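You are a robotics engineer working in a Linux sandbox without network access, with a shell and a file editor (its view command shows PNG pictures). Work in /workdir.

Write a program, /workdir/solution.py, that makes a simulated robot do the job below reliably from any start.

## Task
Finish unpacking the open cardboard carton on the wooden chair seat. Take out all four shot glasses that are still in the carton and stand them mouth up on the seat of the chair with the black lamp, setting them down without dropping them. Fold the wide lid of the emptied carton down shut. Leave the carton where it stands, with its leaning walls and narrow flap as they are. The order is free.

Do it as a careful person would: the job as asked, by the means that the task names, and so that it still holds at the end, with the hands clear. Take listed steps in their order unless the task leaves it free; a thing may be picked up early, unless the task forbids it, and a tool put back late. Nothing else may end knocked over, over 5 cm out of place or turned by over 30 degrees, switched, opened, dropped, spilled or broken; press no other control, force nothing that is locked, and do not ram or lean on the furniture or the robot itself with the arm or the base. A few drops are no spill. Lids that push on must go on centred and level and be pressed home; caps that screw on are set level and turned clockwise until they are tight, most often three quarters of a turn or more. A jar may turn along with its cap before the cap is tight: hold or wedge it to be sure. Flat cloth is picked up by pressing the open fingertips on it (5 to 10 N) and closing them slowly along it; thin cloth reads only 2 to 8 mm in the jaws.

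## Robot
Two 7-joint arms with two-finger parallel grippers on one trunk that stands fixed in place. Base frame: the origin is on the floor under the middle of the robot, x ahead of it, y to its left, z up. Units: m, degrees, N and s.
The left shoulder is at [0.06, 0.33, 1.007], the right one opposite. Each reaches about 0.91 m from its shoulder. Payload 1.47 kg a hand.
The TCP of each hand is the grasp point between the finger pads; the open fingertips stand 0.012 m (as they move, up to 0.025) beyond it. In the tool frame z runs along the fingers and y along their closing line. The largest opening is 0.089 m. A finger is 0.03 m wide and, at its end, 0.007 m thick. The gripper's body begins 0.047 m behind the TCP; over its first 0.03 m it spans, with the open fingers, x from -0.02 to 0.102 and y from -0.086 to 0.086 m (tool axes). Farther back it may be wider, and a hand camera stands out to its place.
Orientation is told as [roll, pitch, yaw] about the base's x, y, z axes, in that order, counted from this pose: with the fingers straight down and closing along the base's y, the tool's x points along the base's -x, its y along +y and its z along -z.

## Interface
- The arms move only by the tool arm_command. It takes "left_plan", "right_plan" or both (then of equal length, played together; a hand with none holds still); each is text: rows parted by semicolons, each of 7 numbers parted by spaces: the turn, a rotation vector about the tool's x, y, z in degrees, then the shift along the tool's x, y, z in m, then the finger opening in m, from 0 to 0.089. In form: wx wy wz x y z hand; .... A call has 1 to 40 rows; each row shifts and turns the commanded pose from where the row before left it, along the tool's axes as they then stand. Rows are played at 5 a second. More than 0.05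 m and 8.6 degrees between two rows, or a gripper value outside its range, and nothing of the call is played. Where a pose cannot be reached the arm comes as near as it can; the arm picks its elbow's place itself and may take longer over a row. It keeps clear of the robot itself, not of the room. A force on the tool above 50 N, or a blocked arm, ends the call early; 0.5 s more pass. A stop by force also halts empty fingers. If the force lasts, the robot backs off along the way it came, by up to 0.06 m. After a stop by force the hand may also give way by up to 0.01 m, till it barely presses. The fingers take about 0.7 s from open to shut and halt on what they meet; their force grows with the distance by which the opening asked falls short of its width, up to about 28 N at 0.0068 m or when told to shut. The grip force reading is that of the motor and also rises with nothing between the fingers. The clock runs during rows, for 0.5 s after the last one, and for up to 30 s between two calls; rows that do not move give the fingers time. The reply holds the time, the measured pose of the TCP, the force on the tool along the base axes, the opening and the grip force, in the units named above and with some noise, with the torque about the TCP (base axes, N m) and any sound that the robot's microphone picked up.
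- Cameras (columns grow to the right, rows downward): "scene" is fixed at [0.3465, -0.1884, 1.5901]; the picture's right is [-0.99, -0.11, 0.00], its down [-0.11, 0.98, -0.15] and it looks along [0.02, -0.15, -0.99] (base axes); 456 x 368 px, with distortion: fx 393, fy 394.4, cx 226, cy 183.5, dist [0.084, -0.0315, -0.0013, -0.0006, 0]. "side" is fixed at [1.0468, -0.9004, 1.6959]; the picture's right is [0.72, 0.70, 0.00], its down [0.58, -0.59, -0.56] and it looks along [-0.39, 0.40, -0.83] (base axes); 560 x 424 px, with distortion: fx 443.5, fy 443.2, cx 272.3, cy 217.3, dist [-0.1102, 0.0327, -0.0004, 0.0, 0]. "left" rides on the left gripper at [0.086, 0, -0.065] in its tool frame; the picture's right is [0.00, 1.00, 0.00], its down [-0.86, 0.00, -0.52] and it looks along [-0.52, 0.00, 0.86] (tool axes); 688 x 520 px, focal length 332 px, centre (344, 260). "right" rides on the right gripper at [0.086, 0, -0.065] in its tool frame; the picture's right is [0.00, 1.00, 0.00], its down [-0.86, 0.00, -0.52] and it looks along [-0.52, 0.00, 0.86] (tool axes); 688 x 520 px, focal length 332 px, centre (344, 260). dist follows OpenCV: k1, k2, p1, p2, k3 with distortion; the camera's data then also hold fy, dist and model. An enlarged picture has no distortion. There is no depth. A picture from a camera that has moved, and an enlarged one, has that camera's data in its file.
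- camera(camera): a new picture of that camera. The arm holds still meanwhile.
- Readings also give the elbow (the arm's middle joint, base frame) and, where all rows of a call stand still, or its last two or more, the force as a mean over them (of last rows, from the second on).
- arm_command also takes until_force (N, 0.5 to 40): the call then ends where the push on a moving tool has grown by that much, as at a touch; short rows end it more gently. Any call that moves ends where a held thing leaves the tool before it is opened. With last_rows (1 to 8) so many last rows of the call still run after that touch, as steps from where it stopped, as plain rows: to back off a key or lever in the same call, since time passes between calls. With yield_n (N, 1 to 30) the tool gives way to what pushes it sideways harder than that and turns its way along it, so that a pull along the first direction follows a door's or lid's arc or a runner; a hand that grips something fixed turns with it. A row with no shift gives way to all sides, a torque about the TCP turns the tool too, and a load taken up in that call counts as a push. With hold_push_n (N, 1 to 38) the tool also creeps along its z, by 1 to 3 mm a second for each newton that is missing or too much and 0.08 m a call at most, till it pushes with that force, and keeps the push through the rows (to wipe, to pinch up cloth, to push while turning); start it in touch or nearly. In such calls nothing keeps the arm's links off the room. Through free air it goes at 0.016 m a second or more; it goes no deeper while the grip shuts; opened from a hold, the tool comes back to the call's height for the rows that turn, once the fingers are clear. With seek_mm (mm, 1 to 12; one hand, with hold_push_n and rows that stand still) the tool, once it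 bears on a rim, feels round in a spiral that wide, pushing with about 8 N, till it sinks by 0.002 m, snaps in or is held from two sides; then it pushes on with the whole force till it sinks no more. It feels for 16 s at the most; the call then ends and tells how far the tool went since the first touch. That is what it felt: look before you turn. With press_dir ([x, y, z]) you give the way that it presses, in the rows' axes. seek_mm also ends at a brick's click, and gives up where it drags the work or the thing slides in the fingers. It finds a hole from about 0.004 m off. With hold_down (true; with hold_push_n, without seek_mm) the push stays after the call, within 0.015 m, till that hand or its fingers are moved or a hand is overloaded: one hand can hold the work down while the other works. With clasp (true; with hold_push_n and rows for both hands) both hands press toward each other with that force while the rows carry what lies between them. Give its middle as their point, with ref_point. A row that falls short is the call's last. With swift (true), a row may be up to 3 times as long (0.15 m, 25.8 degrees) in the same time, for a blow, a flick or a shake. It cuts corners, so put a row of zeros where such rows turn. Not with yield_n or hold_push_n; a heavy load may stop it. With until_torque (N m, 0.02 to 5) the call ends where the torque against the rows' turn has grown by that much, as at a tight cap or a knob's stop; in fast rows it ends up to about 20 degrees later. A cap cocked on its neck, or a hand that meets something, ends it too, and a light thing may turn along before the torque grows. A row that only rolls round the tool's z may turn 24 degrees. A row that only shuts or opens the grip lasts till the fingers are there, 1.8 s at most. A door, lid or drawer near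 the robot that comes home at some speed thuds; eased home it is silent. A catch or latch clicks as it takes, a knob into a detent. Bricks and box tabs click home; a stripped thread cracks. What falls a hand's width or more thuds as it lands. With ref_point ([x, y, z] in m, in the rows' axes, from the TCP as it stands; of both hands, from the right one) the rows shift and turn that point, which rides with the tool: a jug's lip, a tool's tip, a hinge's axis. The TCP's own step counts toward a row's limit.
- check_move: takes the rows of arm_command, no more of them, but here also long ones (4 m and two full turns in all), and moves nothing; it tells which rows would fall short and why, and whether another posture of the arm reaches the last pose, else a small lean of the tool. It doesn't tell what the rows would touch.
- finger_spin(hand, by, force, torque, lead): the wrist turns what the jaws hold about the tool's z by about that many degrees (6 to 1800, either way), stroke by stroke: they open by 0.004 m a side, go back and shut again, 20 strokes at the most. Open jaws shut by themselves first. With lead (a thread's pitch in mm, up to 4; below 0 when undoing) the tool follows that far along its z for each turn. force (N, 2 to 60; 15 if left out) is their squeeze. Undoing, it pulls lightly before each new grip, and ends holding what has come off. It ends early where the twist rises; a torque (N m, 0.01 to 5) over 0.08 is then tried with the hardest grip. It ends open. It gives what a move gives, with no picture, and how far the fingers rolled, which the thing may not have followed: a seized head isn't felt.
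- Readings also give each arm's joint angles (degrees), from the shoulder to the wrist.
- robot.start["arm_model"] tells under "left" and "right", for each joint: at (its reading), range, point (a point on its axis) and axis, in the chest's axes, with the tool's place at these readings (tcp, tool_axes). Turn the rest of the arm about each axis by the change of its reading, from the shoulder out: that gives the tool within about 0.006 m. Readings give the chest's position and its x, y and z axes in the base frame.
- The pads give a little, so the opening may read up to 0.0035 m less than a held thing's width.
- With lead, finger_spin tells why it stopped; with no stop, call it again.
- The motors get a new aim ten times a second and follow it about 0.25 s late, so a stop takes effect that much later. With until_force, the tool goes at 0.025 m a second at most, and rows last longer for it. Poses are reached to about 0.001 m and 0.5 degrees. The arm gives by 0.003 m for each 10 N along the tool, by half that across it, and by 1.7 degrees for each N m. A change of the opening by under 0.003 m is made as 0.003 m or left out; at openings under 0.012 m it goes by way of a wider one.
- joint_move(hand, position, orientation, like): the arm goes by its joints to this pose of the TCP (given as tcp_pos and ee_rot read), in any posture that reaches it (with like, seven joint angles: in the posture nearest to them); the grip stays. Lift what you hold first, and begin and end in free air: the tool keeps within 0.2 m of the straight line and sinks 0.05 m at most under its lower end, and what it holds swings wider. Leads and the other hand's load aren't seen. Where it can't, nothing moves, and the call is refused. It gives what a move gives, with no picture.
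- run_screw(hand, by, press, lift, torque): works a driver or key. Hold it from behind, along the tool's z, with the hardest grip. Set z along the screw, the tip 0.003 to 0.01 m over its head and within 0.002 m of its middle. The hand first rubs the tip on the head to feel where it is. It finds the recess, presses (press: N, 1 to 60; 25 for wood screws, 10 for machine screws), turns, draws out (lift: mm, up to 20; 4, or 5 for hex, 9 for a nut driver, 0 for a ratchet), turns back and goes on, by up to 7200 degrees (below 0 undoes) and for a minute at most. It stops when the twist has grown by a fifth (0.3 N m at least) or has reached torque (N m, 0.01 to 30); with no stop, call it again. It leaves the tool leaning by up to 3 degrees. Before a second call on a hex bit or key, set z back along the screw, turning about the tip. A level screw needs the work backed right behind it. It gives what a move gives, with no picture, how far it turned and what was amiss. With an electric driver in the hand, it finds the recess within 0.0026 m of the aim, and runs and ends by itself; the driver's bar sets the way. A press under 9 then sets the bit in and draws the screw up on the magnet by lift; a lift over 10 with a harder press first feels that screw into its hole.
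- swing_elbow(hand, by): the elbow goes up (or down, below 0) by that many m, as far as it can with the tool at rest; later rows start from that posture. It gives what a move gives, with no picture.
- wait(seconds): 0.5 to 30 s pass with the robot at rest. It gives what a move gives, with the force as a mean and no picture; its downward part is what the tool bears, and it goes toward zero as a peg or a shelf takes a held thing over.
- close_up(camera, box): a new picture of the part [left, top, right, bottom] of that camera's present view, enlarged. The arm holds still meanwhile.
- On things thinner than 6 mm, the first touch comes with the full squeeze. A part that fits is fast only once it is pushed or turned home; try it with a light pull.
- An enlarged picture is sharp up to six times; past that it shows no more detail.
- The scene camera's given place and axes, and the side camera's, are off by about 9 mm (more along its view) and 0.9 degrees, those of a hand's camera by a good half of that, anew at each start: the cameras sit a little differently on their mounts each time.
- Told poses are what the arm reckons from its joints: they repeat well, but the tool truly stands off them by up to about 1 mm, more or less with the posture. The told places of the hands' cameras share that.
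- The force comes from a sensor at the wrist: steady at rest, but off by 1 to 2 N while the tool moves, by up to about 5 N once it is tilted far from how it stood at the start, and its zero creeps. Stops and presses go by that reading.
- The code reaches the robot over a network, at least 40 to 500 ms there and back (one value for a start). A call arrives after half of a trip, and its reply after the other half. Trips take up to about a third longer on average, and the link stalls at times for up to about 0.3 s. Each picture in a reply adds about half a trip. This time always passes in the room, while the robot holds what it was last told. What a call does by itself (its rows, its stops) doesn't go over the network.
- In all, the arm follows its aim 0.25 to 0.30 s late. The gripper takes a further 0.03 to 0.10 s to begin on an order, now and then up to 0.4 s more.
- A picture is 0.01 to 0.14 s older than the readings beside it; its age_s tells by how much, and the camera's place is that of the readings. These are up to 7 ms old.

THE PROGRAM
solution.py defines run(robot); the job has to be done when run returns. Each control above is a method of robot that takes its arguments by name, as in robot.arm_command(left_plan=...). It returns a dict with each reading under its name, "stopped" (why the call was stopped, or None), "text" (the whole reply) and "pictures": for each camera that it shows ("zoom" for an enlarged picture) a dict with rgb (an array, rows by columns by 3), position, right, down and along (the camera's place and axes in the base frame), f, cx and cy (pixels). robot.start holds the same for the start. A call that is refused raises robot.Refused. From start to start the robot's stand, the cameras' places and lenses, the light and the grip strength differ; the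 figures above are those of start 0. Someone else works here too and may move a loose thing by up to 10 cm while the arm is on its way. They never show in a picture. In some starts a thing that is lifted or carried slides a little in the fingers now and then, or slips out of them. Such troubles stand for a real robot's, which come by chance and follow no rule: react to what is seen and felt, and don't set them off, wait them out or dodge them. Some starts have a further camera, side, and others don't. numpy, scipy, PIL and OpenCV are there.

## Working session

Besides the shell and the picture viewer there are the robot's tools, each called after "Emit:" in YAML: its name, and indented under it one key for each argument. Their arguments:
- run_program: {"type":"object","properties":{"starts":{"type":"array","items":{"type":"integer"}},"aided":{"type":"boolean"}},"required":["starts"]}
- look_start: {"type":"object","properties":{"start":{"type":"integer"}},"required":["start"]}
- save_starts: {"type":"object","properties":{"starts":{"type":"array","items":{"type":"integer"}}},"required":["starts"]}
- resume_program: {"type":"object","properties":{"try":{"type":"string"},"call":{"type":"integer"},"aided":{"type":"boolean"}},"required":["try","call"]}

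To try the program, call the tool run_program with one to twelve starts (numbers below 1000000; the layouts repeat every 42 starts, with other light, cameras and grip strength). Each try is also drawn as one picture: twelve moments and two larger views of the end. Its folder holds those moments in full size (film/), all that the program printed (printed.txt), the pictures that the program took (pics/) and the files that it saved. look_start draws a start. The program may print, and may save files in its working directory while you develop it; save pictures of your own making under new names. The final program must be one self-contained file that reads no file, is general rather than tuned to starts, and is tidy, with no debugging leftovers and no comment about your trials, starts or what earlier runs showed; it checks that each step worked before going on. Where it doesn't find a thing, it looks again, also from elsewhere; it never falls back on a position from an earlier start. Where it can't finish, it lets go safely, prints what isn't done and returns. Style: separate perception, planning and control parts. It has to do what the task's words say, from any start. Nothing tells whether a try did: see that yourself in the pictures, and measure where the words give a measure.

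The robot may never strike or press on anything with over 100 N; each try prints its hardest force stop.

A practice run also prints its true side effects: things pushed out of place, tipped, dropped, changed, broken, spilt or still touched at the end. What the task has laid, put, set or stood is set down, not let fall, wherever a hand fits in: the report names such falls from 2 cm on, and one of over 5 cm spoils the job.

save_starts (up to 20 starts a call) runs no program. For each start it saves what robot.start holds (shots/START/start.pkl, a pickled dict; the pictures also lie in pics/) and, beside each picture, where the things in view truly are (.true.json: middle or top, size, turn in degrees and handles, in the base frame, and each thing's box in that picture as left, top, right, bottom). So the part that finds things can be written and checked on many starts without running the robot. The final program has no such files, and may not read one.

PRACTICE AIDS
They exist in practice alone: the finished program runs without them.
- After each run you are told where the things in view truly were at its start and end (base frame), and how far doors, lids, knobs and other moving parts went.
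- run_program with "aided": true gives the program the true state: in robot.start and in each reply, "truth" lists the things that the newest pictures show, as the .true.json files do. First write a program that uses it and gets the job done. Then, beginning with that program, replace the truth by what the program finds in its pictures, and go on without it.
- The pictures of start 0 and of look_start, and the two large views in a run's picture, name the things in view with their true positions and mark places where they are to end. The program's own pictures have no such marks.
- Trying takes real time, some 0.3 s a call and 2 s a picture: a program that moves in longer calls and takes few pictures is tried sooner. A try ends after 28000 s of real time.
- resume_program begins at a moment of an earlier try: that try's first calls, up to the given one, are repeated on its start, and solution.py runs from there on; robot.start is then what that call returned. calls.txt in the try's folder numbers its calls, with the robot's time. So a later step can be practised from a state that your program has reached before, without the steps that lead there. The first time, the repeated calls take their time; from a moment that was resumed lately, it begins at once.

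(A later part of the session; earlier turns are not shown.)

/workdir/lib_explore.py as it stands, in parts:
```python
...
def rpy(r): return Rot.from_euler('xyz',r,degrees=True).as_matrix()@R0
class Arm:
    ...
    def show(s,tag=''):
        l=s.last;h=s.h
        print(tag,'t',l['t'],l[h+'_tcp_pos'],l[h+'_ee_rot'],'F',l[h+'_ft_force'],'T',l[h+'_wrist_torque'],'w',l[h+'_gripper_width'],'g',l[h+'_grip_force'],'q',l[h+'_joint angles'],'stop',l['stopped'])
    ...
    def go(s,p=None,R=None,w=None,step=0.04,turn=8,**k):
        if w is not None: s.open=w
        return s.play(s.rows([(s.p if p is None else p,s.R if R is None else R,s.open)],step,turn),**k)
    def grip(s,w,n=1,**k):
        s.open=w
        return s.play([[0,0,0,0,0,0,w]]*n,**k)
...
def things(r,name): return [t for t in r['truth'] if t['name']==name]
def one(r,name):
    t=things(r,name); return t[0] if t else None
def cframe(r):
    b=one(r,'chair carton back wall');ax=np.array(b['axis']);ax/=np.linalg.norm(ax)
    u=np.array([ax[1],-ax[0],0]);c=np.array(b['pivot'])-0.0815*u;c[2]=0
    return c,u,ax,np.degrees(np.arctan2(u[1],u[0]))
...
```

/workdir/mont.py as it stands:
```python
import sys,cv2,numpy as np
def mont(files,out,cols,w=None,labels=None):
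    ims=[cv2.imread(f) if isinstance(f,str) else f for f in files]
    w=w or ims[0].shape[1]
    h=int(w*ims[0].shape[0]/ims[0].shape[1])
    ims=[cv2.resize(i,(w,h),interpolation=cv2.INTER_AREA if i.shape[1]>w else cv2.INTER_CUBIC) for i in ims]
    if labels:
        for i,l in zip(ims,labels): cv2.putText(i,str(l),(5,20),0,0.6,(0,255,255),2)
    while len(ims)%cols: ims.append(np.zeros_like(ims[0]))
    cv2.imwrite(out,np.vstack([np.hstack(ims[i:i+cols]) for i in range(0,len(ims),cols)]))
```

```bash
cd /workdir; cut -c1-200 runs/005_start0/printed.txt | head -70;  python3 -c "
from mont import mont
import glob
f=sorted(glob.glob('runs/005_start0/pics/*right.png'))[1:21]
mont(f,'view/a.png',5,400,[x[-13:-10] for x in f])
"
```

```text
 t 3.6 [0.3496, 0.3995, 0.9] [-0.1, 0.0, 0.0] F [0.2, -0.3, -0.1] T [0.03, 0.03, -0.01] w 0.0888 g 0.1 q [20.5, -35.2, -33.3, 155.3, -22.0, 57.2, -175.4] stop None
 t 6.7 [0.3593, -0.2723, 0.6796] [0.1, -0.1, 88.7] F [0.2, 0.0, 0.3] T [0.0, 0.02, 0.0] w 0.0304 g 0.0 q [-26.2, 23.1, 23.5, 154.1, -63.3, 10.0, 149.8] stop None
above t 8.6 [0.3721, -0.3496, 0.5681] [-0.2, -0.2, 89.0] F [-0.2, 0.4, 0.5] T [-0.06, -0.02, 0.0] w 0.0276 g 0.1 q [-30.8, 50.0, 11.9, 133.3, -107.7, 9.2, 175.8] stop None
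in t 11.3 [0.3717, -0.3502, 0.519] [-0.2, -0.2, 89.0] F [-0.1, 0.1, 0.0] T [-0.01, -0.01, 0.0] w 0.0276 g 0.0 q [-41.1, 62.4, 20.0, 127.3, -114.7, 19.2, 175.4] stop None
drag t 13.9 [0.3382, -0.3483, 0.5184] [-0.2, -0.2, 89.0] F [0.9, 0.3, 0.8] T [0.04, -0.02, -0.01] w 0.0272 g 0.1 q [-52.9, 65.5, 26.3, 132.9, -122.4, 28.1, 175.4] stop None
[([0.339, -0.195, 0.484], 0), ([0.367, -0.349, 0.487], 23), ([0.391, -0.247, 0.484], 0), ([0.336, -0.298, 0.484], 0)]
back t 15.3 [0.3461, -0.3496, 0.5181] [-0.2, -0.2, 89.0] F [-0.2, 0.3, 0.0] T [-0.04, -0.05, 0.0] w 0.0276 g 0.0 q [-55.8, 67.1, 28.7, 132.4, -120.5, 30.6, 171.6] stop None
out t 16.6 [0.3455, -0.3492, 0.5575] [-0.2, -0.2, 89.0] F [-0.3, 0.2, 0.0] T [-0.03, -0.05, 0.0] w 0.0276 g 0.0 q [-60.8, 61.0, 33.7, 138.7, -115.4, 32.2, 167.3] stop None
[([0.339, -0.195, 0.484], 0), ([0.373, -0.35, 0.484], 0), ([0.391, -0.247, 0.484], 0), ([0.336, -0.298, 0.484], 0)] {'name': 'chair carton', 'centre': [0.39, -0.273, 0.483], 'size': [0.208, 0.164, 0.0
in t 20.3 [0.3729, -0.35, 0.5284] [0.2, 0.2, 89.0] F [-0.3, 0.0, 1.1] T [-0.01, -0.01, 0.0] w 0.0616 g 0.1 q [-56.9, 67.1, 32.5, 130.8, -112.9, 32.8, 164.8] stop stopped in row 4 (right hand): the for
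grip t 22.1 [0.3748, -0.3499, 0.5305] [-0.4, 0.3, 89.0] F [1.4, 0.0, 4.2] T [0.01, -0.24, 0.01] w 0.0448 g 28.3 q [-57.1, 66.7, 32.8, 131.0, -113.7, 32.8, 165.5] stop None
[([0.337, -0.194, 0.484], 0), ([0.373, -0.35, 0.485], 4), ([0.388, -0.247, 0.484], 0), ([0.333, -0.297, 0.484], 0)]
lift t 24.1 [0.3716, -0.3497, 0.595] [0.1, 0.3, 89.0] F [-0.4, 0.1, -0.6] T [-0.01, -0.06, 0.0] w 0.0448 g 27.8 q [-60.3, 53.9, 37.8, 140.1, -102.8, 30.8, 160.0] stop None
[([0.337, -0.194, 0.484], 0), ([0.369, -0.35, 0.549], 5), ([0.388, -0.247, 0.484], 0), ([0.333, -0.297, 0.484], 0)]
low t 28.0 [0.4441, -0.5449, 0.5269] [-0.1, 0.3, 89.0] F [-2.2, 1.3, 11.2] T [0.01, -0.01, 0.01] w 0.0444 g 26.0 q [-67.4, 68.2, 29.5, 111.5, -84.3, 27.5, 118.9] stop None
touch t 29.2 [0.4441, -0.545, 0.5269] [0.0, 0.3, 89.0] F [-0.3, 0.5, 2.3] T [-0.03, -0.03, 0.01] w 0.0444 g 26.1 q [-67.3, 68.1, 29.4, 111.5, -84.0, 27.5, 118.8] stop stopped in row 2 (right hand): th
open t 30.5 [0.4434, -0.5453, 0.5268] [0.0, 0.3, 89.0] F [-0.3, -0.2, 0.2] T [0.05, -0.03, 0.0] w 0.0652 g 0.0 q [-67.3, 68.0, 29.3, 111.6, -84.1, 27.4, 118.9] stop None
up t 31.9 [0.443, -0.5451, 0.586] [0.0, 0.3, 89.0] F [-0.3, 0.2, -0.2] T [-0.01, -0.03, 0.0] w 0.0652 g 0.1 q [-71.7, 58.8, 34.6, 119.3, -78.0, 30.0, 115.1] stop None
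[([0.337, -0.194, 0.484], 0), ([0.441, -0.544, 0.482], 0), ([0.388, -0.247, 0.484], 0), ([0.333, -0.297, 0.484], 0)]
above t 34.6 [0.3539, -0.2977, 0.5682] [0.0, 0.2, 88.5] F [0.0, 0.2, 0.4] T [-0.01, 0.0, 0.0] w 0.0284 g 0.1 q [-53.4, 60.8, 37.3, 139.2, -111.4, 34.9, 174.0] stop None
in t 37.4 [0.3541, -0.2991, 0.5183] [0.1, 0.1, 88.6] F [-0.2, 0.4, 0.3] T [-0.05, -0.04, 0.0] w 0.0284 g 0.0 q [-57.8, 74.6, 37.3, 133.0, -119.1, 42.2, 172.1] stop None
drag t 40.0 [0.3866, -0.2987, 0.5184] [0.1, 0.1, 88.6] F [-0.6, 0.3, 0.5] T [-0.03, -0.06, 0.0] w 0.0284 g 0.1 q [-55.7, 75.3, 39.0, 128.5, -113.7, 41.8, 167.8] stop None
[([0.338, -0.195, 0.484], 0), ([0.441, -0.544, 0.482], 0), ([0.39, -0.247, 0.484], 0), ([0.357, -0.298, 0.488], 23)]
back t 41.3 [0.3788, -0.2991, 0.5174] [0.2, 0.1, 88.6] F [-0.4, 0.2, 0.1] T [-0.03, -0.03, 0.01] w 0.0284 g 0.1 q [-56.2, 75.1, 38.4, 129.5, -115.0, 41.8, 168.9] stop None
out t 42.7 [0.3779, -0.2989, 0.5576] [0.1, 0.1, 88.6] F [0.1, 0.0, 0.1] T [0.0, 0.02, 0.0] w 0.0284 g 0.1 q [-58.4, 68.3, 42.0, 135.1, -110.1, 41.6, 167.5] stop None
[([0.338, -0.195, 0.484], 0), ([0.441, -0.544, 0.482], 0), ([0.39, -0.247, 0.484], 0), ([0.352, -0.298, 0.484], 0)] {'name': 'chair carton', 'centre': [0.39, -0.273, 0.483], 'size': [0.208, 0.164, 0.0
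in t 46.3 [0.3527, -0.2983, 0.5116] [0.0, 0.1, 89.1] F [0.0, 0.3, 0.1] T [-0.04, 0.0, 0.01] w 0.0624 g 0.0 q [-60.8, 78.0, 38.5, 132.7, -121.0, 45.4, 170.0] stop None
grip t 48.0 [0.3526, -0.2981, 0.5118] [0.0, 0.1, 89.1] F [-0.1, 0.2, 0.1] T [-0.02, -0.02, 0.01] w 0.0448 g 28.2 q [-60.8, 78.0, 38.5, 132.8, -121.0, 45.4, 170.1] stop None
[([0.338, -0.195, 0.484], 0), ([0.441, -0.544, 0.482], 0), ([0.39, -0.247, 0.484], 0), ([0.352, -0.298, 0.484], 0)]
lift t 50.1 [0.3514, -0.2983, 0.597] [0.0, 0.1, 89.1] F [0.0, 0.3, -0.8] T [-0.04, 0.0, 0.0] w 0.0448 g 27.5 q [-66.2, 63.5, 47.7, 144.3, -109.1, 44.6, 166.6] stop None
[([0.338, -0.195, 0.484], 0), ([0.441, -0.544, 0.482], 0), ([0.39, -0.247, 0.484], 0), ([0.351, -0.298, 0.569], 0)]
low t 54.4 [0.3644, -0.5425, 0.521] [0.0, 0.1, 89.1] F [-0.5, 0.2, -0.6] T [-0.03, -0.07, 0.01] w 0.0448 g 27.9 q [-82.3, 68.9, 32.2, 121.5, -102.2, 30.6, 125.4] stop None
touch t 56.8 [0.3637, -0.5431, 0.51] [0.0, 0.1, 89.1] F [-0.4, 0.3, 0.3] T [-0.04, -0.05, 0.01] w 0.0448 g 28.3 q [-81.6, 70.7, 31.3, 119.8, -103.2, 30.2, 125.8] stop stopped in row 9 (right hand): th
open t 58.2 [0.3637, -0.5431, 0.51] [0.0, 0.1, 89.1] F [-0.1, 0.0, 0.4] T [0.0, -0.01, 0.01] w 0.0648 g 0.1 q [-81.6, 70.7, 31.3, 119.8, -103.2, 30.2, 125.8] stop None
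up t 59.5 [0.3636, -0.5436, 0.5697] [0.0, 0.1, 89.1] F [-0.5, 0.2, 0.2] T [-0.03, -0.07, -0.01] w 0.0648 g 0.0 q [-84.3, 59.9, 35.1, 128.2, -95.2, 30.0, 121.9] stop None
[([0.338, -0.195, 0.484], 0), ([0.441, -0.544, 0.482], 0), ([0.39, -0.247, 0.484], 0), ([0.363, -0.543, 0.482], 0)]
above t 62.0 [0.375, -0.246, 0.5689] [0.1, 0.1, 88.4] F [-0.5, 0.3, 0.0] T [-0.02, -0.07, 0.0] w 0.0276 g 0.1 q [-56.3, 73.2, 48.3, 136.4, -110.0, 49.6, 172.7] stop None
in t 64.8 [0.3742, -0.2464, 0.5176] [0.1, 0.0, 88.5] F [-0.1, 0.1, -0.1] T [0.0, -0.01, 0.0] w 0.0276 g 0.0 q [-53.4, 80.9, 43.0, 129.7, -116.6, 48.9, 173.8] stop None
drag t 67.4 [0.3403, -0.2466, 0.518] [0.1, -0.1, 88.5] F [0.0, 0.0, -0.2] T [0.02, -0.01, 0.0] w 0.0276 g 0.1 q [-59.1, 83.5, 43.0, 135.1, -122.6, 53.5, 175.6] stop None
[([0.338, -0.195, 0.484], 0), ([0.441, -0.544, 0.482], 0), ([0.368, -0.248, 0.487], 22), ([0.363, -0.543, 0.482], 0)]
back t 68.8 [0.3482, -0.2465, 0.5183] [0.1, -0.1, 88.5] F [0.0, 0.4, 0.4] T [-0.06, -0.02, 0.0] w 0.0276 g 0.2 q [-61.8, 86.6, 44.9, 134.4, -122.6, 56.8, 172.6] stop None
out t 70.1 [0.3475, -0.2469, 0.5581] [0.1, 0.0, 88.5] F [0.3, 0.1, 0.4] T [-0.02, 0.04, 0.0] w 0.0276 g 0.0 q [-64.1, 81.1, 49.2, 140.0, -117.8, 57.7, 172.2] stop None
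[([0.338, -0.195, 0.484], 0), ([0.441, -0.544, 0.482], 0), ([0.373, -0.248, 0.484], 0), ([0.363, -0.543, 0.482], 0)] {'name': 'chair carton', 'centre': [0.39, -0.273, 0.483], 'size': [0.208, 0.164, 0.
in t 73.8 [0.3732, -0.2477, 0.528] [-0.1, 0.0, 88.9] F [-0.3, -0.6, 2.1] T [-0.03, 0.0, -0.03] w 0.0616 g 0.0 q [-61.0, 85.8, 47.5, 132.3, -118.6, 56.8, 169.5] stop stopped in row 4 (right hand): the 
grip t 75.6 [0.3741, -0.2473, 0.5298] [-0.2, 0.0, 88.9] F [0.6, 0.0, 4.4] T [-0.09, -0.15, -0.01] w 0.0456 g 27.3 q [-61.0, 85.5, 47.8, 132.5, -118.4, 56.8, 169.5] stop None
[([0.337, -0.195, 0.484], 0), ([0.441, -0.544, 0.482], 0), ([0.373, -0.247, 0.484], 2), ([0.363, -0.543, 0.482], 0)]
lift t 77.6 [0.3718, -0.248, 0.5951] [0.1, 0.0, 89.0] F [-0.2, 0.3, -0.5] T [-0.04, -0.03, 0.0] w 0.0456 g 27.5 q [-65.0, 76.9, 55.4, 140.7, -109.4, 58.4, 168.1] stop None
[([0.337, -0.195, 0.484], 0), ([0.441, -0.544, 0.482], 0), ([0.371, -0.248, 0.549], 2), ([0.363, -0.543, 0.482], 0)]
low t 81.7 [0.4464, -0.4637, 0.5267] [-0.4, -0.2, 89.0] F [-3.0, 0.4, 11.5] T [-0.01, 0.08, 0.02] w 0.0456 g 28.1 q [-78.3, 80.5, 46.2, 117.4, -103.4, 46.6, 131.6] stop None
touch t 82.8 [0.4465, -0.4639, 0.5267] [-0.3, -0.1, 88.9] F [-0.4, 0.0, 1.5] T [-0.06, 0.03, 0.0] w 0.0456 g 27.3 q [-78.2, 80.4, 46.2, 117.4, -103.3, 46.6, 131.7] stop stopped in row 2 (right hand): 
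open t 84.1 [0.4456, -0.4641, 0.5267] [-0.3, -0.1, 88.9] F [-0.1, 0.3, 0.4] T [-0.03, -0.01, 0.0] w 0.0652 g 0.0 q [-78.3, 80.3, 46.1, 117.5, -103.4, 46.6, 131.8] stop None
up t 85.4 [0.4455, -0.4632, 0.5867] [-0.3, -0.1, 89.0] F [-0.2, 0.0, 0.1] T [0.0, -0.02, 0.01] w 0.0652 g 0.1 q [-82.2, 72.4, 51.9, 124.8, -96.9, 48.8, 130.2] stop None
[([0.337, -0.195, 0.484], 0), ([0.441, -0.544, 0.482], 0), ([0.445, -0.464, 0.482], 0), ([0.363, -0.543, 0.482], 0)]
above t 88.0 [0.3558, -0.1957, 0.569] [0.1, 0.1, 89.0] F [-0.1, 0.5, 0.1] T [-0.06, 0.0, 0.01] w 0.0284 g 0.0 q [-58.2, 86.7, 54.6, 137.9, -115.4, 64.6, 175.5] stop None
in t 90.8 [0.3565, -0.1952, 0.5177] [0.2, 0.0, 89.0] F [-0.1, 0.2, 0.5] T [-0.02, -0.02, 0.0] w 0.0284 g 0.0 q [-55.5, 92.4, 49.0, 131.1, -121.4, 62.3, 175.5] stop None
drag t 93.3 [0.3902, -0.1958, 0.5185] [0.2, 0.0, 88.9] F [-0.8, 0.0, 0.5] T [-0.01, -0.06, 0.0] w 0.0284 g 0.1 q [-53.7, 92.8, 51.2, 126.3, -117.6, 61.7, 171.7] stop None
[([0.364, -0.195, 0.485], 6), ([0.441, -0.544, 0.482], 0), ([0.445, -0.464, 0.482], 0), ([0.363, -0.543, 0.482], 0)]
back t 94.9 [0.3817, -0.1962, 0.5179] [0.2, 0.0, 89.0] F [-0.2, -0.2, 0.2] T [0.03, -0.03, 0.0] w 0.0284 g 0.1 q [-54.7, 93.3, 50.8, 127.6, -118.9, 62.4, 172.3] stop None
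out t 96.2 [0.3811, -0.1965, 0.5576] [0.2, 0.0, 88.9] F [0.2, 0.1, -0.1] T [-0.01, 0.03, 0.0] w 0.0284 g 0.0 q [-56.7, 88.7, 54.8, 132.8, -114.4, 64.0, 172.4] stop None
[([0.364, -0.196, 0.484], 0), ([0.441, -0.544, 0.482], 0), ([0.445, -0.464, 0.482], 0), ([0.363, -0.543, 0.482], 0)] {'name': 'chair carton', 'centre': [0.391, -0.273, 0.483], 'size': [0.208, 0.164, 0
in t 99.7 [0.3638, -0.1956, 0.5115] [0.2, 0.0, 88.9] F [-0.2, 0.1, 0.1] T [-0.02, -0.04, 0.01] w 0.0624 g 0.2 q [-55.0, 93.4, 48.9, 129.3, -121.2, 62.0, 174.5] stop None
grip t 101.6 [0.3641, -0.1957, 0.5118] [0.2, 0.0, 88.9] F [-0.4, 0.2, 0.1] T [-0.03, -0.08, 0.01] w 0.0452 g 27.5 q [-55.0, 93.3, 48.9, 129.3, -121.3, 61.9, 174.6] stop None
[([0.364, -0.196, 0.484], 0), ([0.441, -0.544, 0.482], 0), ([0.445, -0.464, 0.482], 0), ([0.363, -0.543, 0.482], 0)]
lift t 103.7 [0.3637, -0.1975, 0.5971] [0.1, 0.0, 88.9] F [-0.1, 0.1, -0.5] T [-0.01, -0.02, 0.0] w 0.0452 g 28.0 q [-60.2, 84.3, 58.8, 140.0, -111.1, 66.0, 173.8] stop None
[([0.363, -0.197, 0.569], 0), ([0.441, -0.544, 0.482], 0), ([0.445, -0.464, 0.482], 0), ([0.363, -0.543, 0.482], 0)]
low t 108.0 [0.3658, -0.4633, 0.5213] [0.2, 0.0, 88.9] F [-0.3, 0.2, -0.2] T [-0.02, -0.04, 0.01] w 0.0452 g 27.2 q [-89.3, 78.8, 42.7, 128.7, -114.1, 46.9, 135.2] stop None
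touch t 110.4 [0.3663, -0.4633, 0.5099] [0.2, 0.0, 89.0] F [-0.2, 0.1, 0.4] T [-0.04, 0.0, 0.01] w 0.0452 g 27.9 q [-88.4, 80.4, 41.6, 126.9, -115.2, 46.5, 135.5] stop stopped in row 9 (right hand): t
open t 111.7 [0.3663, -0.4633, 0.5099] [0.2, 0.0, 89.0] F [-0.2, 0.3, 0.1] T [-0.05, -0.03, 0.01] w 0.0648 g 0.1 q [-88.4, 80.4, 41.6, 126.9, -115.2, 46.5, 135.4] stop None
up t 113.2 [0.3652, -0.4628, 0.5695] [0.1, 0.0, 88.9] F [-0.2, 0.5, 0.2] T [-0.07, -0.03, 0.01] w 0.0648 g 0.1 q [-92.3, 71.6, 47.5, 135.1, -108.2, 47.6, 133.8] stop None
[([0.366, -0.463, 0.482], 0), ([0.441, -0.544, 0.482], 0), ([0.445, -0.464, 0.482], 0), ([0.363, -0.543, 0.482], 0)]
```

View /workdir/view/a.png

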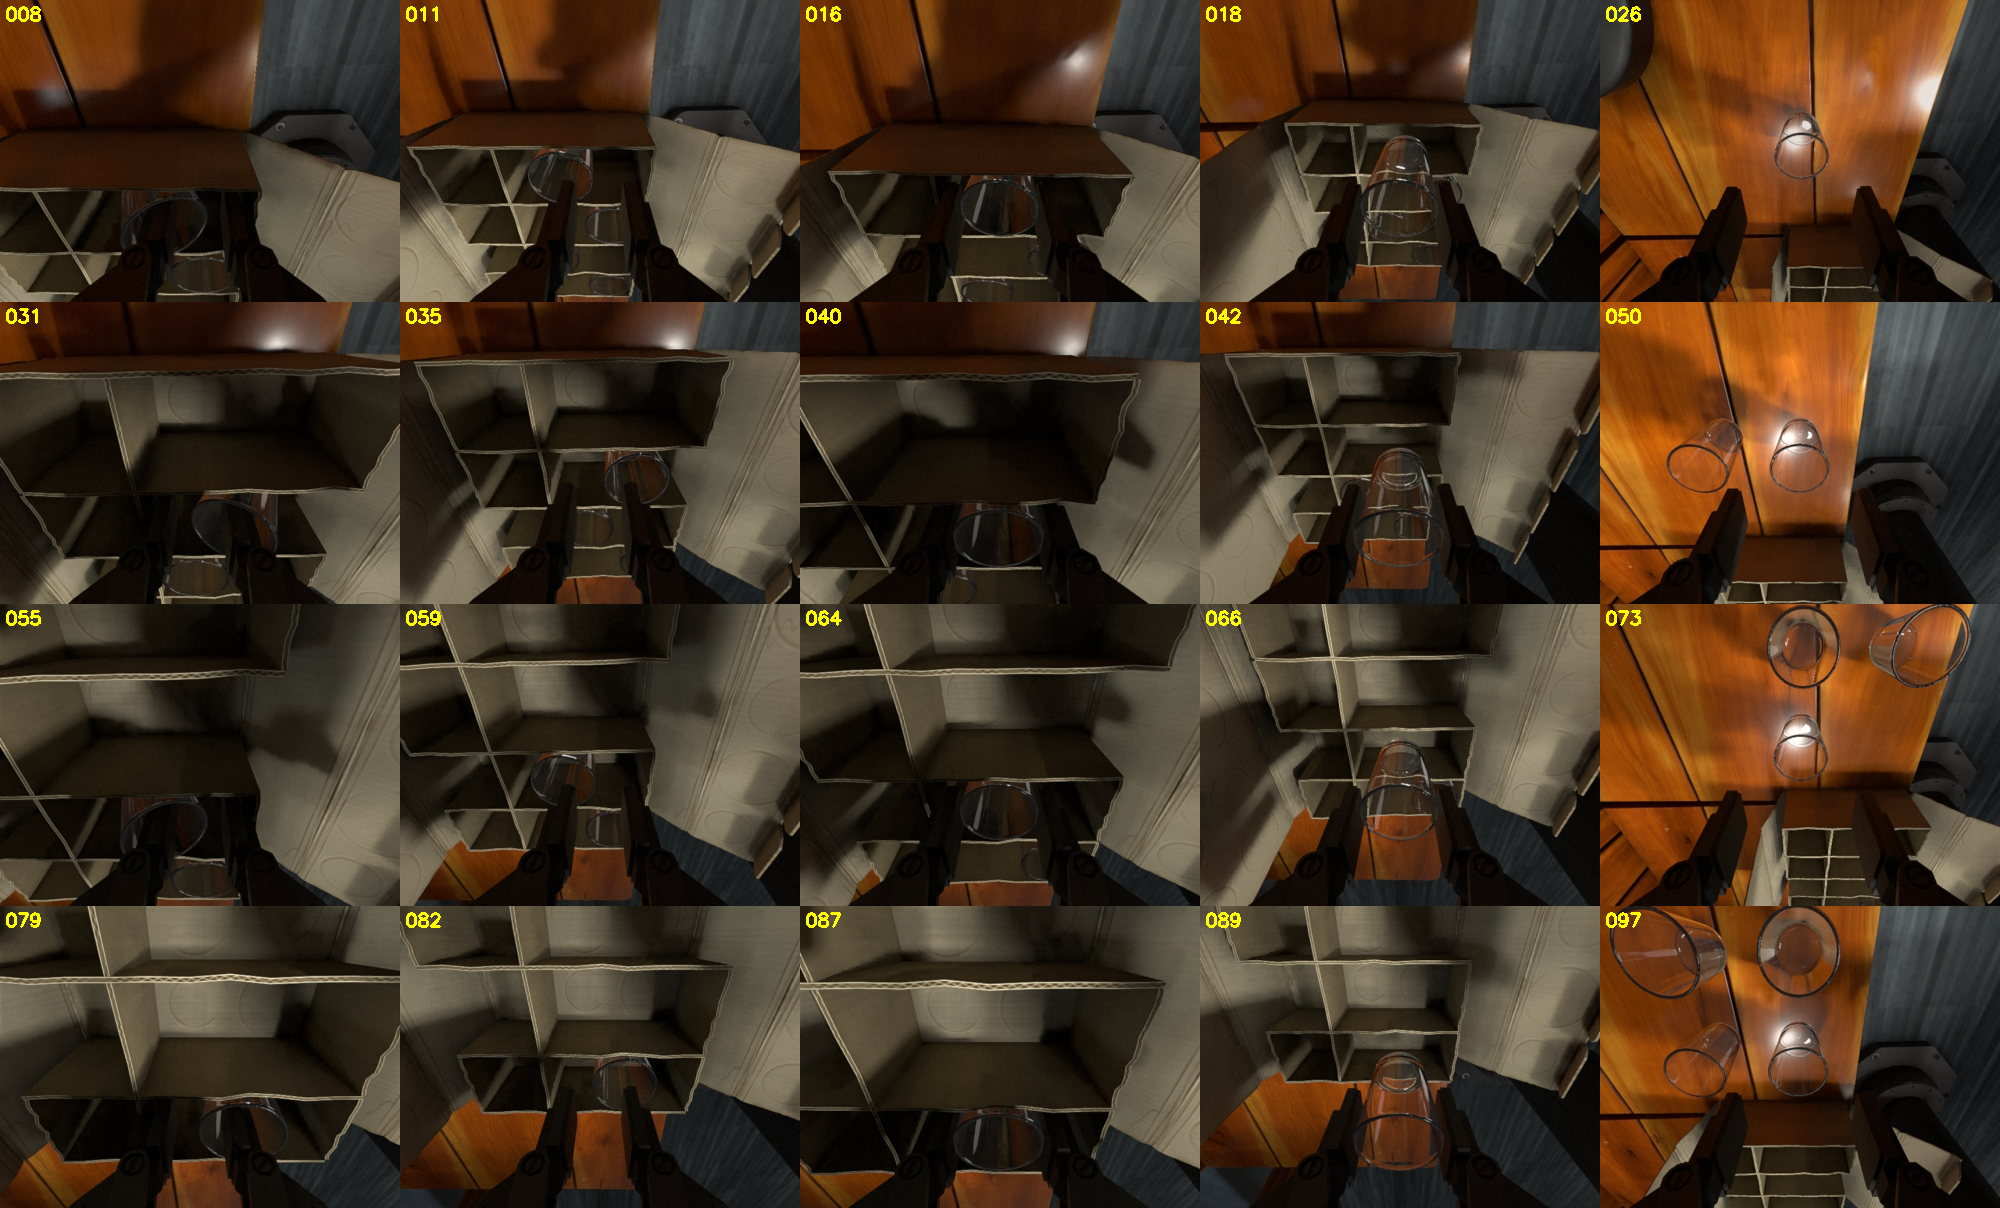

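View /workdir/runs/005_start0/film.png

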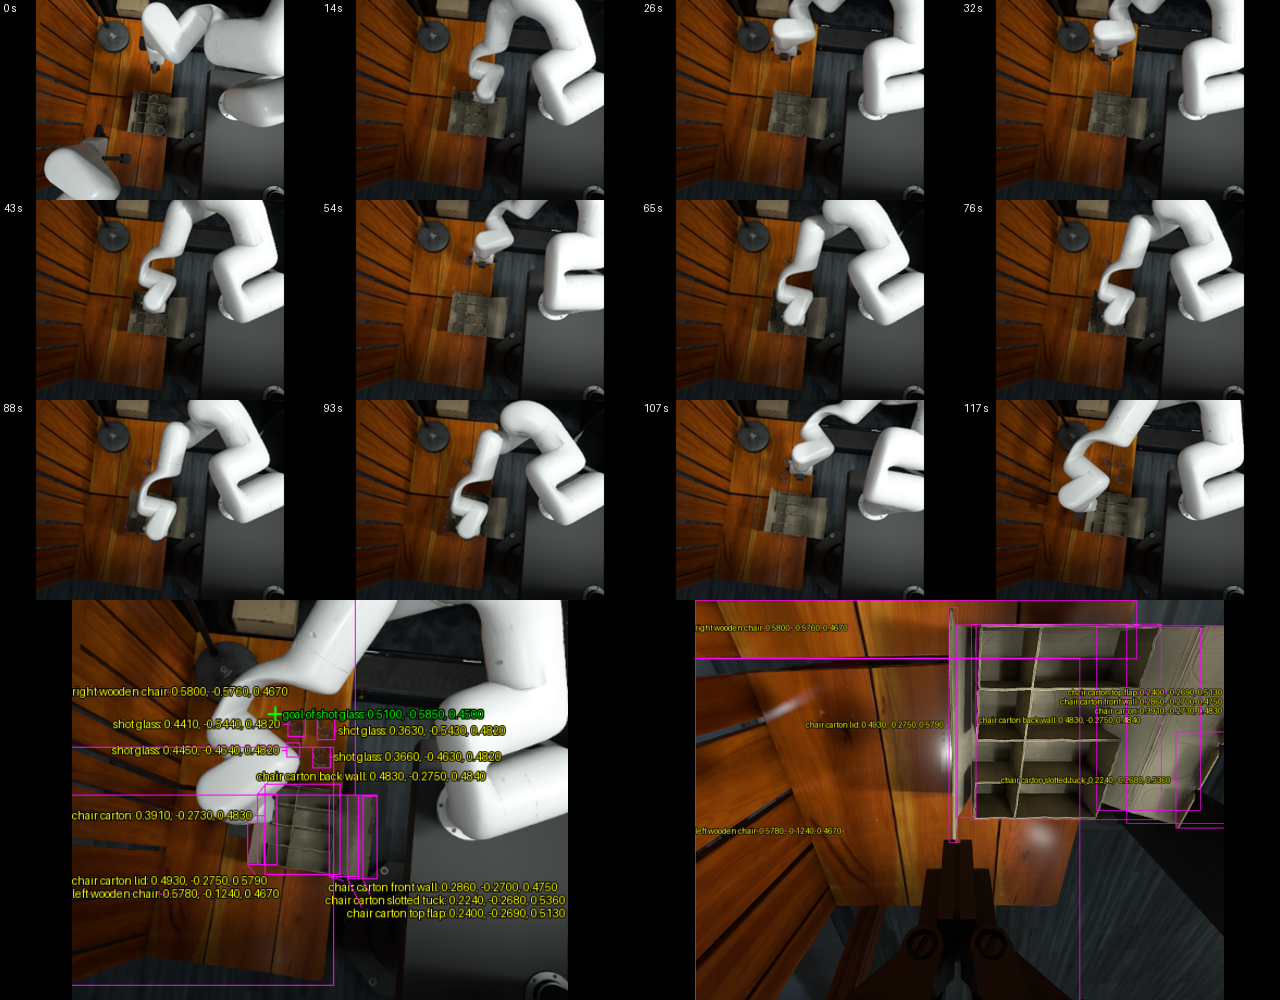

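```bash
cd /workdir; cat >> lib_explore.py <<'E'
def near(r,p):
    return min([np.array(t['centre']) for t in things(r,'shot glass')],key=lambda g:np.linalg.norm((g-p)[:2]))
def neart(r,p):
    t=min(things(r,'shot glass'),key=lambda t:np.linalg.norm((np.array(t['centre'])-p)[:2]));return t['centre'],t['tilt']
def cs(r):
    c=one(r,'chair carton')
    return [(one(r,'chair carton '+k) or {}).get('now') for k in ('lid','back wall','front wall','top flap')], c and (c['centre'],c['yaw'],c['tilt'])
E
cat lib_explore.py > solution.py; cat >> solution.py <<'E'
def run(robot):
    a=Arm(robot,'right');b=Arm(robot,'left')
    c,u,v,yaw=cframe(robot.start)
    G=sorted([np.array(t['centre']) for t in things(robot.start,'shot glass')],key=lambda g:(g-c)@v)
    b.go([0.35,0.45,0.9]);b.show()
    a.last=b.last
    R=rpy([0,0,yaw+90])
    a.go(c-0.03*u+0.75*Z,R,0.03);a.show()
    a.go(c-0.03*u+0.60*Z,R,0.03);a.show()
    spots=[(0.06,-0.27),(-0.02,-0.27),(0.06,-0.19),(-0.02,-0.19)]
    def st(tag):
        a.show(tag);print('     ',neart(a.last,a.p),cs(a.last))
    for g,sp in zip(G,spots):
        s=1 if (g-c)@u<-0.027 else -1
        g=near(a.last,g)
        p=g+s*0.017*u;p[2]=0.516+0.002
        a.go(p+0.05*Z,R,0.026);st('above')
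        a.go(p,step=0.01,until_force=3);st('in')
        a.grip(0.015);st('cage')
        a.go(p+s*0.031*u,step=0.004,until_force=3);st('drag')
        a.go(p+s*0.027*u,w=0.026,step=0.002);st('back')
        a.go(a.p+0.04*Z,step=0.015);st('out')
        p=near(a.last,g);p[2]=0.516-0.002
        a.go(p+0.04*Z,R,0.06)
        a.go(p,step=0.01,until_force=3);st('in')
        a.grip(0.0,1);st('grip');p=a.p
        a.go(p+0.085*Z,step=0.015);st('lift')
        q=c+sp[0]*u+sp[1]*v;q[2]=p[2]+0.085
        a.go(q,step=0.03);q[2]=p[2]+0.01
        a.go(q,step=0.02);st('low')
        q[2]=p[2]-0.008
        a.go(q,step=0.002,until_force=2.5);st('touch')
        a.grip(0.065,2);st('open')
        a.go(a.p+0.06*Z,step=0.02);st('up')
    a.go(a.p+0.14*Z,w=0.0);st('high')
    a.go(c+0.1*u+0.72*Z);st('over lid')
E
```

```text
(no output)
```

Emit:
run_program:
  starts: [0,1]
  aided: true

```text
start 0: the program ran to its end; ended at 123 s after 65 calls; force stops 0; side effects: none; picture: runs/006_start0/film.png
truly, at the start (base frame, m): shot glass middle [0.339, -0.195, 0.484], turned 93.0 degrees; right chair seat top [0.51, -0.585, 0.45], turned -90.0 degrees; shot glass middle [0.389, -0.35, 0.484], turned -132.0 degrees; shot glass middle [0.391, -0.247, 0.484], turned 102.0 degrees; shot glass middle [0.336, -0.298, 0.484], turned 94.0 degrees; chair carton lid middle [0.484, -0.275, 0.581], turned to 72.0 degrees (shut 0.0, open 100.0); lamp head middle [0.579, -0.719, 0.862], turned to -0.1 degrees (shut -20.0, open 70.0); lamp button middle [0.651, -0.719, 0.869], slid to -0.0 (shut 0.0, open 0.002); chair carton slotted tuck middle [0.224, -0.27, 0.537], turned to 0.0 degrees (shut 0.0, open 80.0); chair carton top flap middle [0.24, -0.27, 0.514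], turned to 100.0 degrees (shut 0.0, open 100.0); chair carton middle [0.39, -0.273, 0.483], turned -91.0 degrees; chair carton back wall middle [0.48, -0.275, 0.485], turned to 14.0 degrees (shut 0.0, open 90.0); chair carton front wall middle [0.285, -0.271, 0.475], turned to 45.0 degrees (shut 0.0, open 90.0); left wooden chair middle [0.578, -0.124, 0.467], turned -90.0 degrees
truly, at the end (base frame, m): shot glass middle [0.366, -0.464, 0.482], turned 102.0 degrees; right chair seat top [0.51, -0.585, 0.45], turned -90.0 degrees; shot glass middle [0.444, -0.545, 0.482], turned -126.0 degrees; shot glass middle [0.446, -0.465, 0.482], turned 107.0 degrees; shot glass middle [0.365, -0.543, 0.482], turned 94.0 degrees; chair carton lid middle [0.487, -0.27, 0.58], turned to 70.7 degrees (shut 0.0, open 100.0); chair carton back wall middle [0.483, -0.27, 0.485], turned to 14.7 degrees (shut 0.0, open 90.0); chair carton middle [0.393, -0.271, 0.483], turned -89.0 degrees; chair carton front wall middle [0.288, -0.272, 0.475], turned to 45.6 degrees (shut 0.0, open 90.0); chair carton slotted tuck middle [0.227, -0.273, 0.536], turned to 0.0 degrees (shut 0.0, open 80.0); chair carton top flap middle [0.243, -0.273, 0.513], turned to 100.3 degrees (shut 0.0, open 100.0); left wooden chair middle [0.578, -0.124, 0.467], turned -90.0 degrees; right wooden chair middle [0.58, -0.576, 0.467], turned -90.0 degrees
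truly, parts that move: chair carton lid turns from 0 (shut) to 100 (open) degrees: 72 at the start, 70.7 to 72 on the way, 70.7 at the end; lamp head turns from -20 (shut) to 70 (open) degrees: -0.1 at the start, -0.1 to -0.1 on the way, -0.1 at the end; lamp button slides from 0 (shut) to 2 (open) mm: -0 at the start, -0 to -0 on the way, -0 at the end; chair carton slotted tuck turns from 0 (shut) to 80 (open) degrees: 0 at the start, 0 to 0 on the way, 0 at the end; chair carton top flap turns from 0 (shut) to 100 (open) degrees: 100 at the start, 100 to 100.3 on the way, 100.3 at the end; chair carton back wall turns from 0 (shut) to 90 (open) degrees: 14 at the start, 14 to 15.3 on the way, 14.7 at the end; chair carton front wall turns from 0 (shut) to 90 (open) degrees: 45 at the start, 45 to 45.6 on the way, 45.6 at the end; shelf carton top flap turns from 0 (shut) to 100 (open) degrees: -0 at the start, -0 to -0 on the way, -0 at the end
-0.02, -0.03, 0.0] w 0.06 g 0.0 q [27.1, 59.8, -7.5, 135.1, -23.5, -16.0, 137.1] stop None
      ([0.37, -0.196, 0.484], 1) ([70.7, 14.7, 45.6, 100.3], ([0.393, -0.271, 0.483], -89.0, 0))
grip t 108.4 [0.3699, -0.1955, 0.5142] [-0.1, 0.1, 88.9] F [-0.4, -0.1, 0.1] T [0.02, -0.06, 0.01] w 0.0444 g 28.0 q [27.1, 59.7, -7.5, 135.2, -23.5, -16.0, 137.1] stop None
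      ([0.37, -0.196, 0.484], 1) ([70.7, 14.7, 45.6, 100.3], ([0.393, -0.271, 0.483], -89.0, 0))
lift t 110.3 [0.3696, -0.1954, 0.5989] [0.2, 0.1, 88.8] F [-0.3, 0.2, -0.7] T [-0.02, -0.03, 0.0] w 0.0444 g 28.2 q [22.8, 40.8, -4.3, 145.9, -24.3, -7.0, 134.8] stop None
      ([0.37, -0.196, 0.569], 1) ([70.7, 14.7, 45.6, 100.3], ([0.393, -0.271, 0.483], -89.0, 0))
low t 114.3 [0.3658, -0.4631, 0.5234] [0.2, 0.0, 88.8] F [0.2, 0.4, -0.8] T [-0.07, 0.02, 0.0] w 0.0444 g 27.5 q [-16.8, 58.9, -13.4, 134.4, -43.0, -16.8, 109.1] stop None
      ([0.366, -0.464, 0.493], 1) ([70.7, 14.7, 45.6, 100.3], ([0.393, -0.271, 0.483], -89.0, 0))
touch t 116.6 [0.3661, -0.463, 0.5117] [0.2, 0.0, 88.8] F [0.0, 0.4, -0.2] T [-0.04, 0.01, 0.01] w 0.0444 g 27.2 q [-16.5, 61.3, -13.4, 132.9, -41.9, -17.6, 108.7] stop stopped in row 8 (right hand): the force on the tool changed by as much as was asked; the commanded pose now lies on the row's line, as far along as the tool got
      ([0.366, -0.464, 0.482], 0) ([70.7, 14.7, 45.6, 100.3], ([0.393, -0.271, 0.483], -89.0, 0))
open t 118.0 [0.366, -0.463, 0.5116] [0.2, 0.0, 88.8] F [0.0, 0.4, 0.3] T [-0.05, 0.0, 0.01] w 0.0652 g 0.1 q [-16.5, 61.3, -13.4, 132.9, -41.9, -17.6, 108.7] stop None
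      ([0.366, -0.464, 0.482], 0) ([70.7, 14.7, 45.6, 100.3], ([0.393, -0.271, 0.483], -89.0, 0))
up t 119.3 [0.365, -0.4629, 0.5727] [0.2, 0.0, 88.8] F [-0.6, 0.2, 0.0] T [-0.02, -0.07, 0.01] w 0.0652 g 0.1 q [-20.5, 47.7, -11.0, 141.2, -44.6, -11.4, 107.2] stop None
      ([0.366, -0.464, 0.482], 0) ([70.7, 14.7, 45.6, 100.3], ([0.393, -0.271, 0.483], -89.0, 0))
high t 120.8 [0.3656, -0.4629, 0.7124] [0.0, 0.3, 88.8] F [-0.2, 0.1, 0.2] T [-0.01, -0.04, 0.01] w 0.0 g 21.1 q [-55.9, 15.2, 25.8, 154.8, -31.1, 13.2, 90.7] stop None
      ([0.366, -0.464, 0.482], 0) ([70.7, 14.7, 45.6, 100.3], ([0.393, -0.271, 0.483], -89.0, 0))
over lid t 122.7 [0.4899, -0.2752, 0.7196] [0.2, 0.2, 88.7] F [0.2, -0.4, 0.1] T [0.05, 0.03, 0.01] w 0.0 g 21.0 q [-24.9, 26.5, 28.9, 134.5, -30.7, 25.4, 121.0] stop None
      ([0.446, -0.465, 0.482], 0) ([70.7, 14.7, 45.6, 100.3], ([0.393, -0.271, 0.483], -89.0, 0))

start 1: the program ran to its end; ended at 210 s after 79 calls; force stops 0; side effects: chair carton was pushed out of place; picture: runs/006_start1/film.png
truly, at the start (base frame, m): shot glass middle [0.377, 0.031, 0.484], turned 138.0 degrees; right chair seat top [0.774, -0.123, 0.45], turned -45.0 degrees; shot glass middle [0.522, -0.043, 0.484], turned -87.0 degrees; shot glass middle [0.451, 0.031, 0.484], turned 147.0 degrees; shot glass middle [0.448, -0.043, 0.484], turned 139.0 degrees; chair carton lid middle [0.536, 0.077, 0.581], turned to 72.0 degrees (shut 0.0, open 100.0); chair carton slotted tuck middle [0.349, -0.102, 0.537], turned to 0.0 degrees (shut 0.0, open 80.0); chair carton top flap middle [0.361, -0.091, 0.514], turned to 100.0 degrees (shut 0.0, open 100.0); left wooden chair middle [0.496, 0.25, 0.467], turned -45.0 degrees; chair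 carton back wall middle [0.534, 0.074, 0.485], turned to 14.0 degrees (shut 0.0, open 90.0); chair carton front wall middle [0.393, -0.06, 0.475], turned to 45.0 degrees (shut 0.0, open 90.0)
truly, at the end (base frame, m): shot glass middle [0.336, 0.114, 0.484], turned 144.0 degrees; right chair seat top [0.774, -0.123, 0.45], turned -45.0 degrees; shot glass middle [0.491, 0.054, 0.484], turned -86.0 degrees; shot glass middle [0.411, 0.123, 0.484], turned 147.0 degrees; shot glass middle [0.424, 0.058, 0.484], turned -175.0 degrees; chair carton lid middle [0.491, 0.175, 0.58], turned to 71.9 degrees (shut 0.0, open 100.0); chair carton slotted tuck middle [0.322, -0.024, 0.535], turned to 0.0 degrees (shut 0.0, open 80.0); chair carton top flap middle [0.333, -0.012, 0.512], turned to 100.6 degrees (shut 0.0, open 100.0); chair carton front wall middle [0.362, 0.023, 0.475], turned to 46.0 degrees (shut 0.0, open 90.0); chair carton middle [0.43, 0.103, 0.483], turned -40.0 degrees; chair carton back wall middle [0.489, 0.172, 0.485], turned to 14.2 degrees (shut 0.0, open 90.0); right wooden chair middle [0.817, -0.067, 0.467], turned -45.0 degrees; left wooden chair middle [0.496, 0.25, 0.467], turned -45.0 degrees; work lamp middle [0.933, -0.088, 0.662], turned -45.0 degrees
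truly, parts that move: chair carton lid turns from 0 (shut) to 100 (open) degrees: 72 at the start, 71.9 to 72 on the way, 71.9 at the end; chair carton slotted tuck turns from 0 (shut) to 80 (open) degrees: 0 at the start, 0 to 0 on the way, 0 at the end; chair carton top flap turns from 0 (shut) to 100 (open) degrees: 100 at the start, 100 to 100.6 on the way, 100.6 at the end; chair carton back wall turns from 0 (shut) to 90 (open) degrees: 14 at the start, 14 to 14.2 on the way, 14.2 at the end; chair carton front wall turns from 0 (shut) to 90 (open) degrees: 45 at the start, 45 to 46 on the way, 46 at the end; lamp head turns from -20 (shut) to 70 (open) degrees: -0.1 at the start, -0.1 to -0.1 on the way, -0.1 at the end
g 0.0 q [175.4, -99.8, -116.2, 104.7, -124.0, 66.8, -174.8] stop stopped in row 3 (right hand): the force on the tool changed by as much as was asked; the commanded pose now lies on the row's line, as far along as the tool got
      ([0.336, 0.114, 0.484], 0) ([71.9, 14.2, 46.0, 100.6], ([0.43, 0.103, 0.483], -40.0, 0))
grip t 185.4 [0.3674, 0.1065, 0.5458] [-15.4, -1.4, 107.3] F [-0.2, 0.0, 0.6] T [0.0, -0.02, -0.01] w 0.0 g 21.4 q [175.4, -99.7, -116.2, 104.6, -123.9, 66.8, -174.9] stop None
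      ([0.336, 0.114, 0.484], 0) ([71.9, 14.2, 46.0, 100.6], ([0.43, 0.103, 0.483], -40.0, 0))
lift t 187.2 [0.3675, 0.1058, 0.631] [-15.4, -1.6, 107.3] F [0.2, 0.0, 0.4] T [-0.01, 0.05, 0.0] w 0.0 g 21.4 q [172.0, -91.2, -109.7, 113.4, -115.5, 71.5, -175.1] stop None
      ([0.336, 0.114, 0.484], 0) ([71.9, 14.2, 46.0, 100.6], ([0.43, 0.103, 0.483], -40.0, 0))
low t 189.6 [0.4462, 0.0183, 0.6285] [-16.4, -2.0, 107.0] F [0.3, -0.1, 0.4] T [0.0, 0.05, 0.0] w 0.0 g 21.5 q [175.2, -61.5, -135.4, 114.8, -100.8, 36.0, -175.2] stop None
      ([0.424, 0.058, 0.484], 0) ([71.9, 14.2, 46.0, 100.6], ([0.43, 0.103, 0.483], -40.0, 0))
touch t 205.5 [0.5228, -0.0785, 0.5766] [-18.8, -2.5, 106.4] F [-0.2, 0.1, 0.1] T [-0.01, -0.03, -0.01] w 0.0 g 20.9 q [174.6, -63.3, -152.4, 106.7, -108.7, 19.1, -175.5] stop None
      ([0.491, 0.054, 0.484], 0) ([71.9, 14.2, 46.0, 100.6], ([0.43, 0.103, 0.483], -40.0, 0))
open t 206.9 [0.5228, -0.0784, 0.5766] [-18.8, -2.5, 106.4] F [-0.2, 0.0, 0.2] T [0.01, -0.02, -0.01] w 0.0653 g 0.1 q [174.6, -63.3, -152.4, 106.7, -108.7, 19.1, -175.5] stop None
      ([0.491, 0.054, 0.484], 0) ([71.9, 14.2, 46.0, 100.6], ([0.43, 0.103, 0.483], -40.0, 0))
up t 208.1 [0.521, -0.0787, 0.6157] [-19.7, -2.5, 105.9] F [0.0, -0.2, 0.4] T [0.03, 0.01, 0.01] w 0.0653 g 0.1 q [175.3, -55.7, -153.0, 111.8, -105.2, 17.4, -175.1] stop None
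      ([0.491, 0.054, 0.484], 0) ([71.9, 14.2, 46.0, 100.6], ([0.43, 0.103, 0.483], -40.0, 0))
high t 209.4 [0.5195, -0.0794, 0.638] [-20.3, -2.7, 105.9] F [0.4, -0.6, 0.5] T [0.07, 0.08, 0.03] w 0.0 g 20.9 q [175.3, -51.4, -153.3, 114.7, -103.4, 16.2, -175.4] stop None
      ([0.491, 0.054, 0.484], 0) ([71.9, 14.2, 46.0, 100.6], ([0.43, 0.103, 0.483], -40.0, 0))
over lid t 210.2 [0.5204, -0.0585, 0.6485] [-21.0, -2.6, 105.4] F [0.3, -0.1, 0.0] T [0.01, 0.04, 0.0] w 0.0 g 21.1 q [175.3, -51.5, -149.9, 114.2, -101.4, 19.4, -175.8] stop None
      ([0.491, 0.054, 0.484], 0) ([71.9, 14.2, 46.0, 100.6], ([0.43, 0.103, 0.483], -40.0, 0))
```

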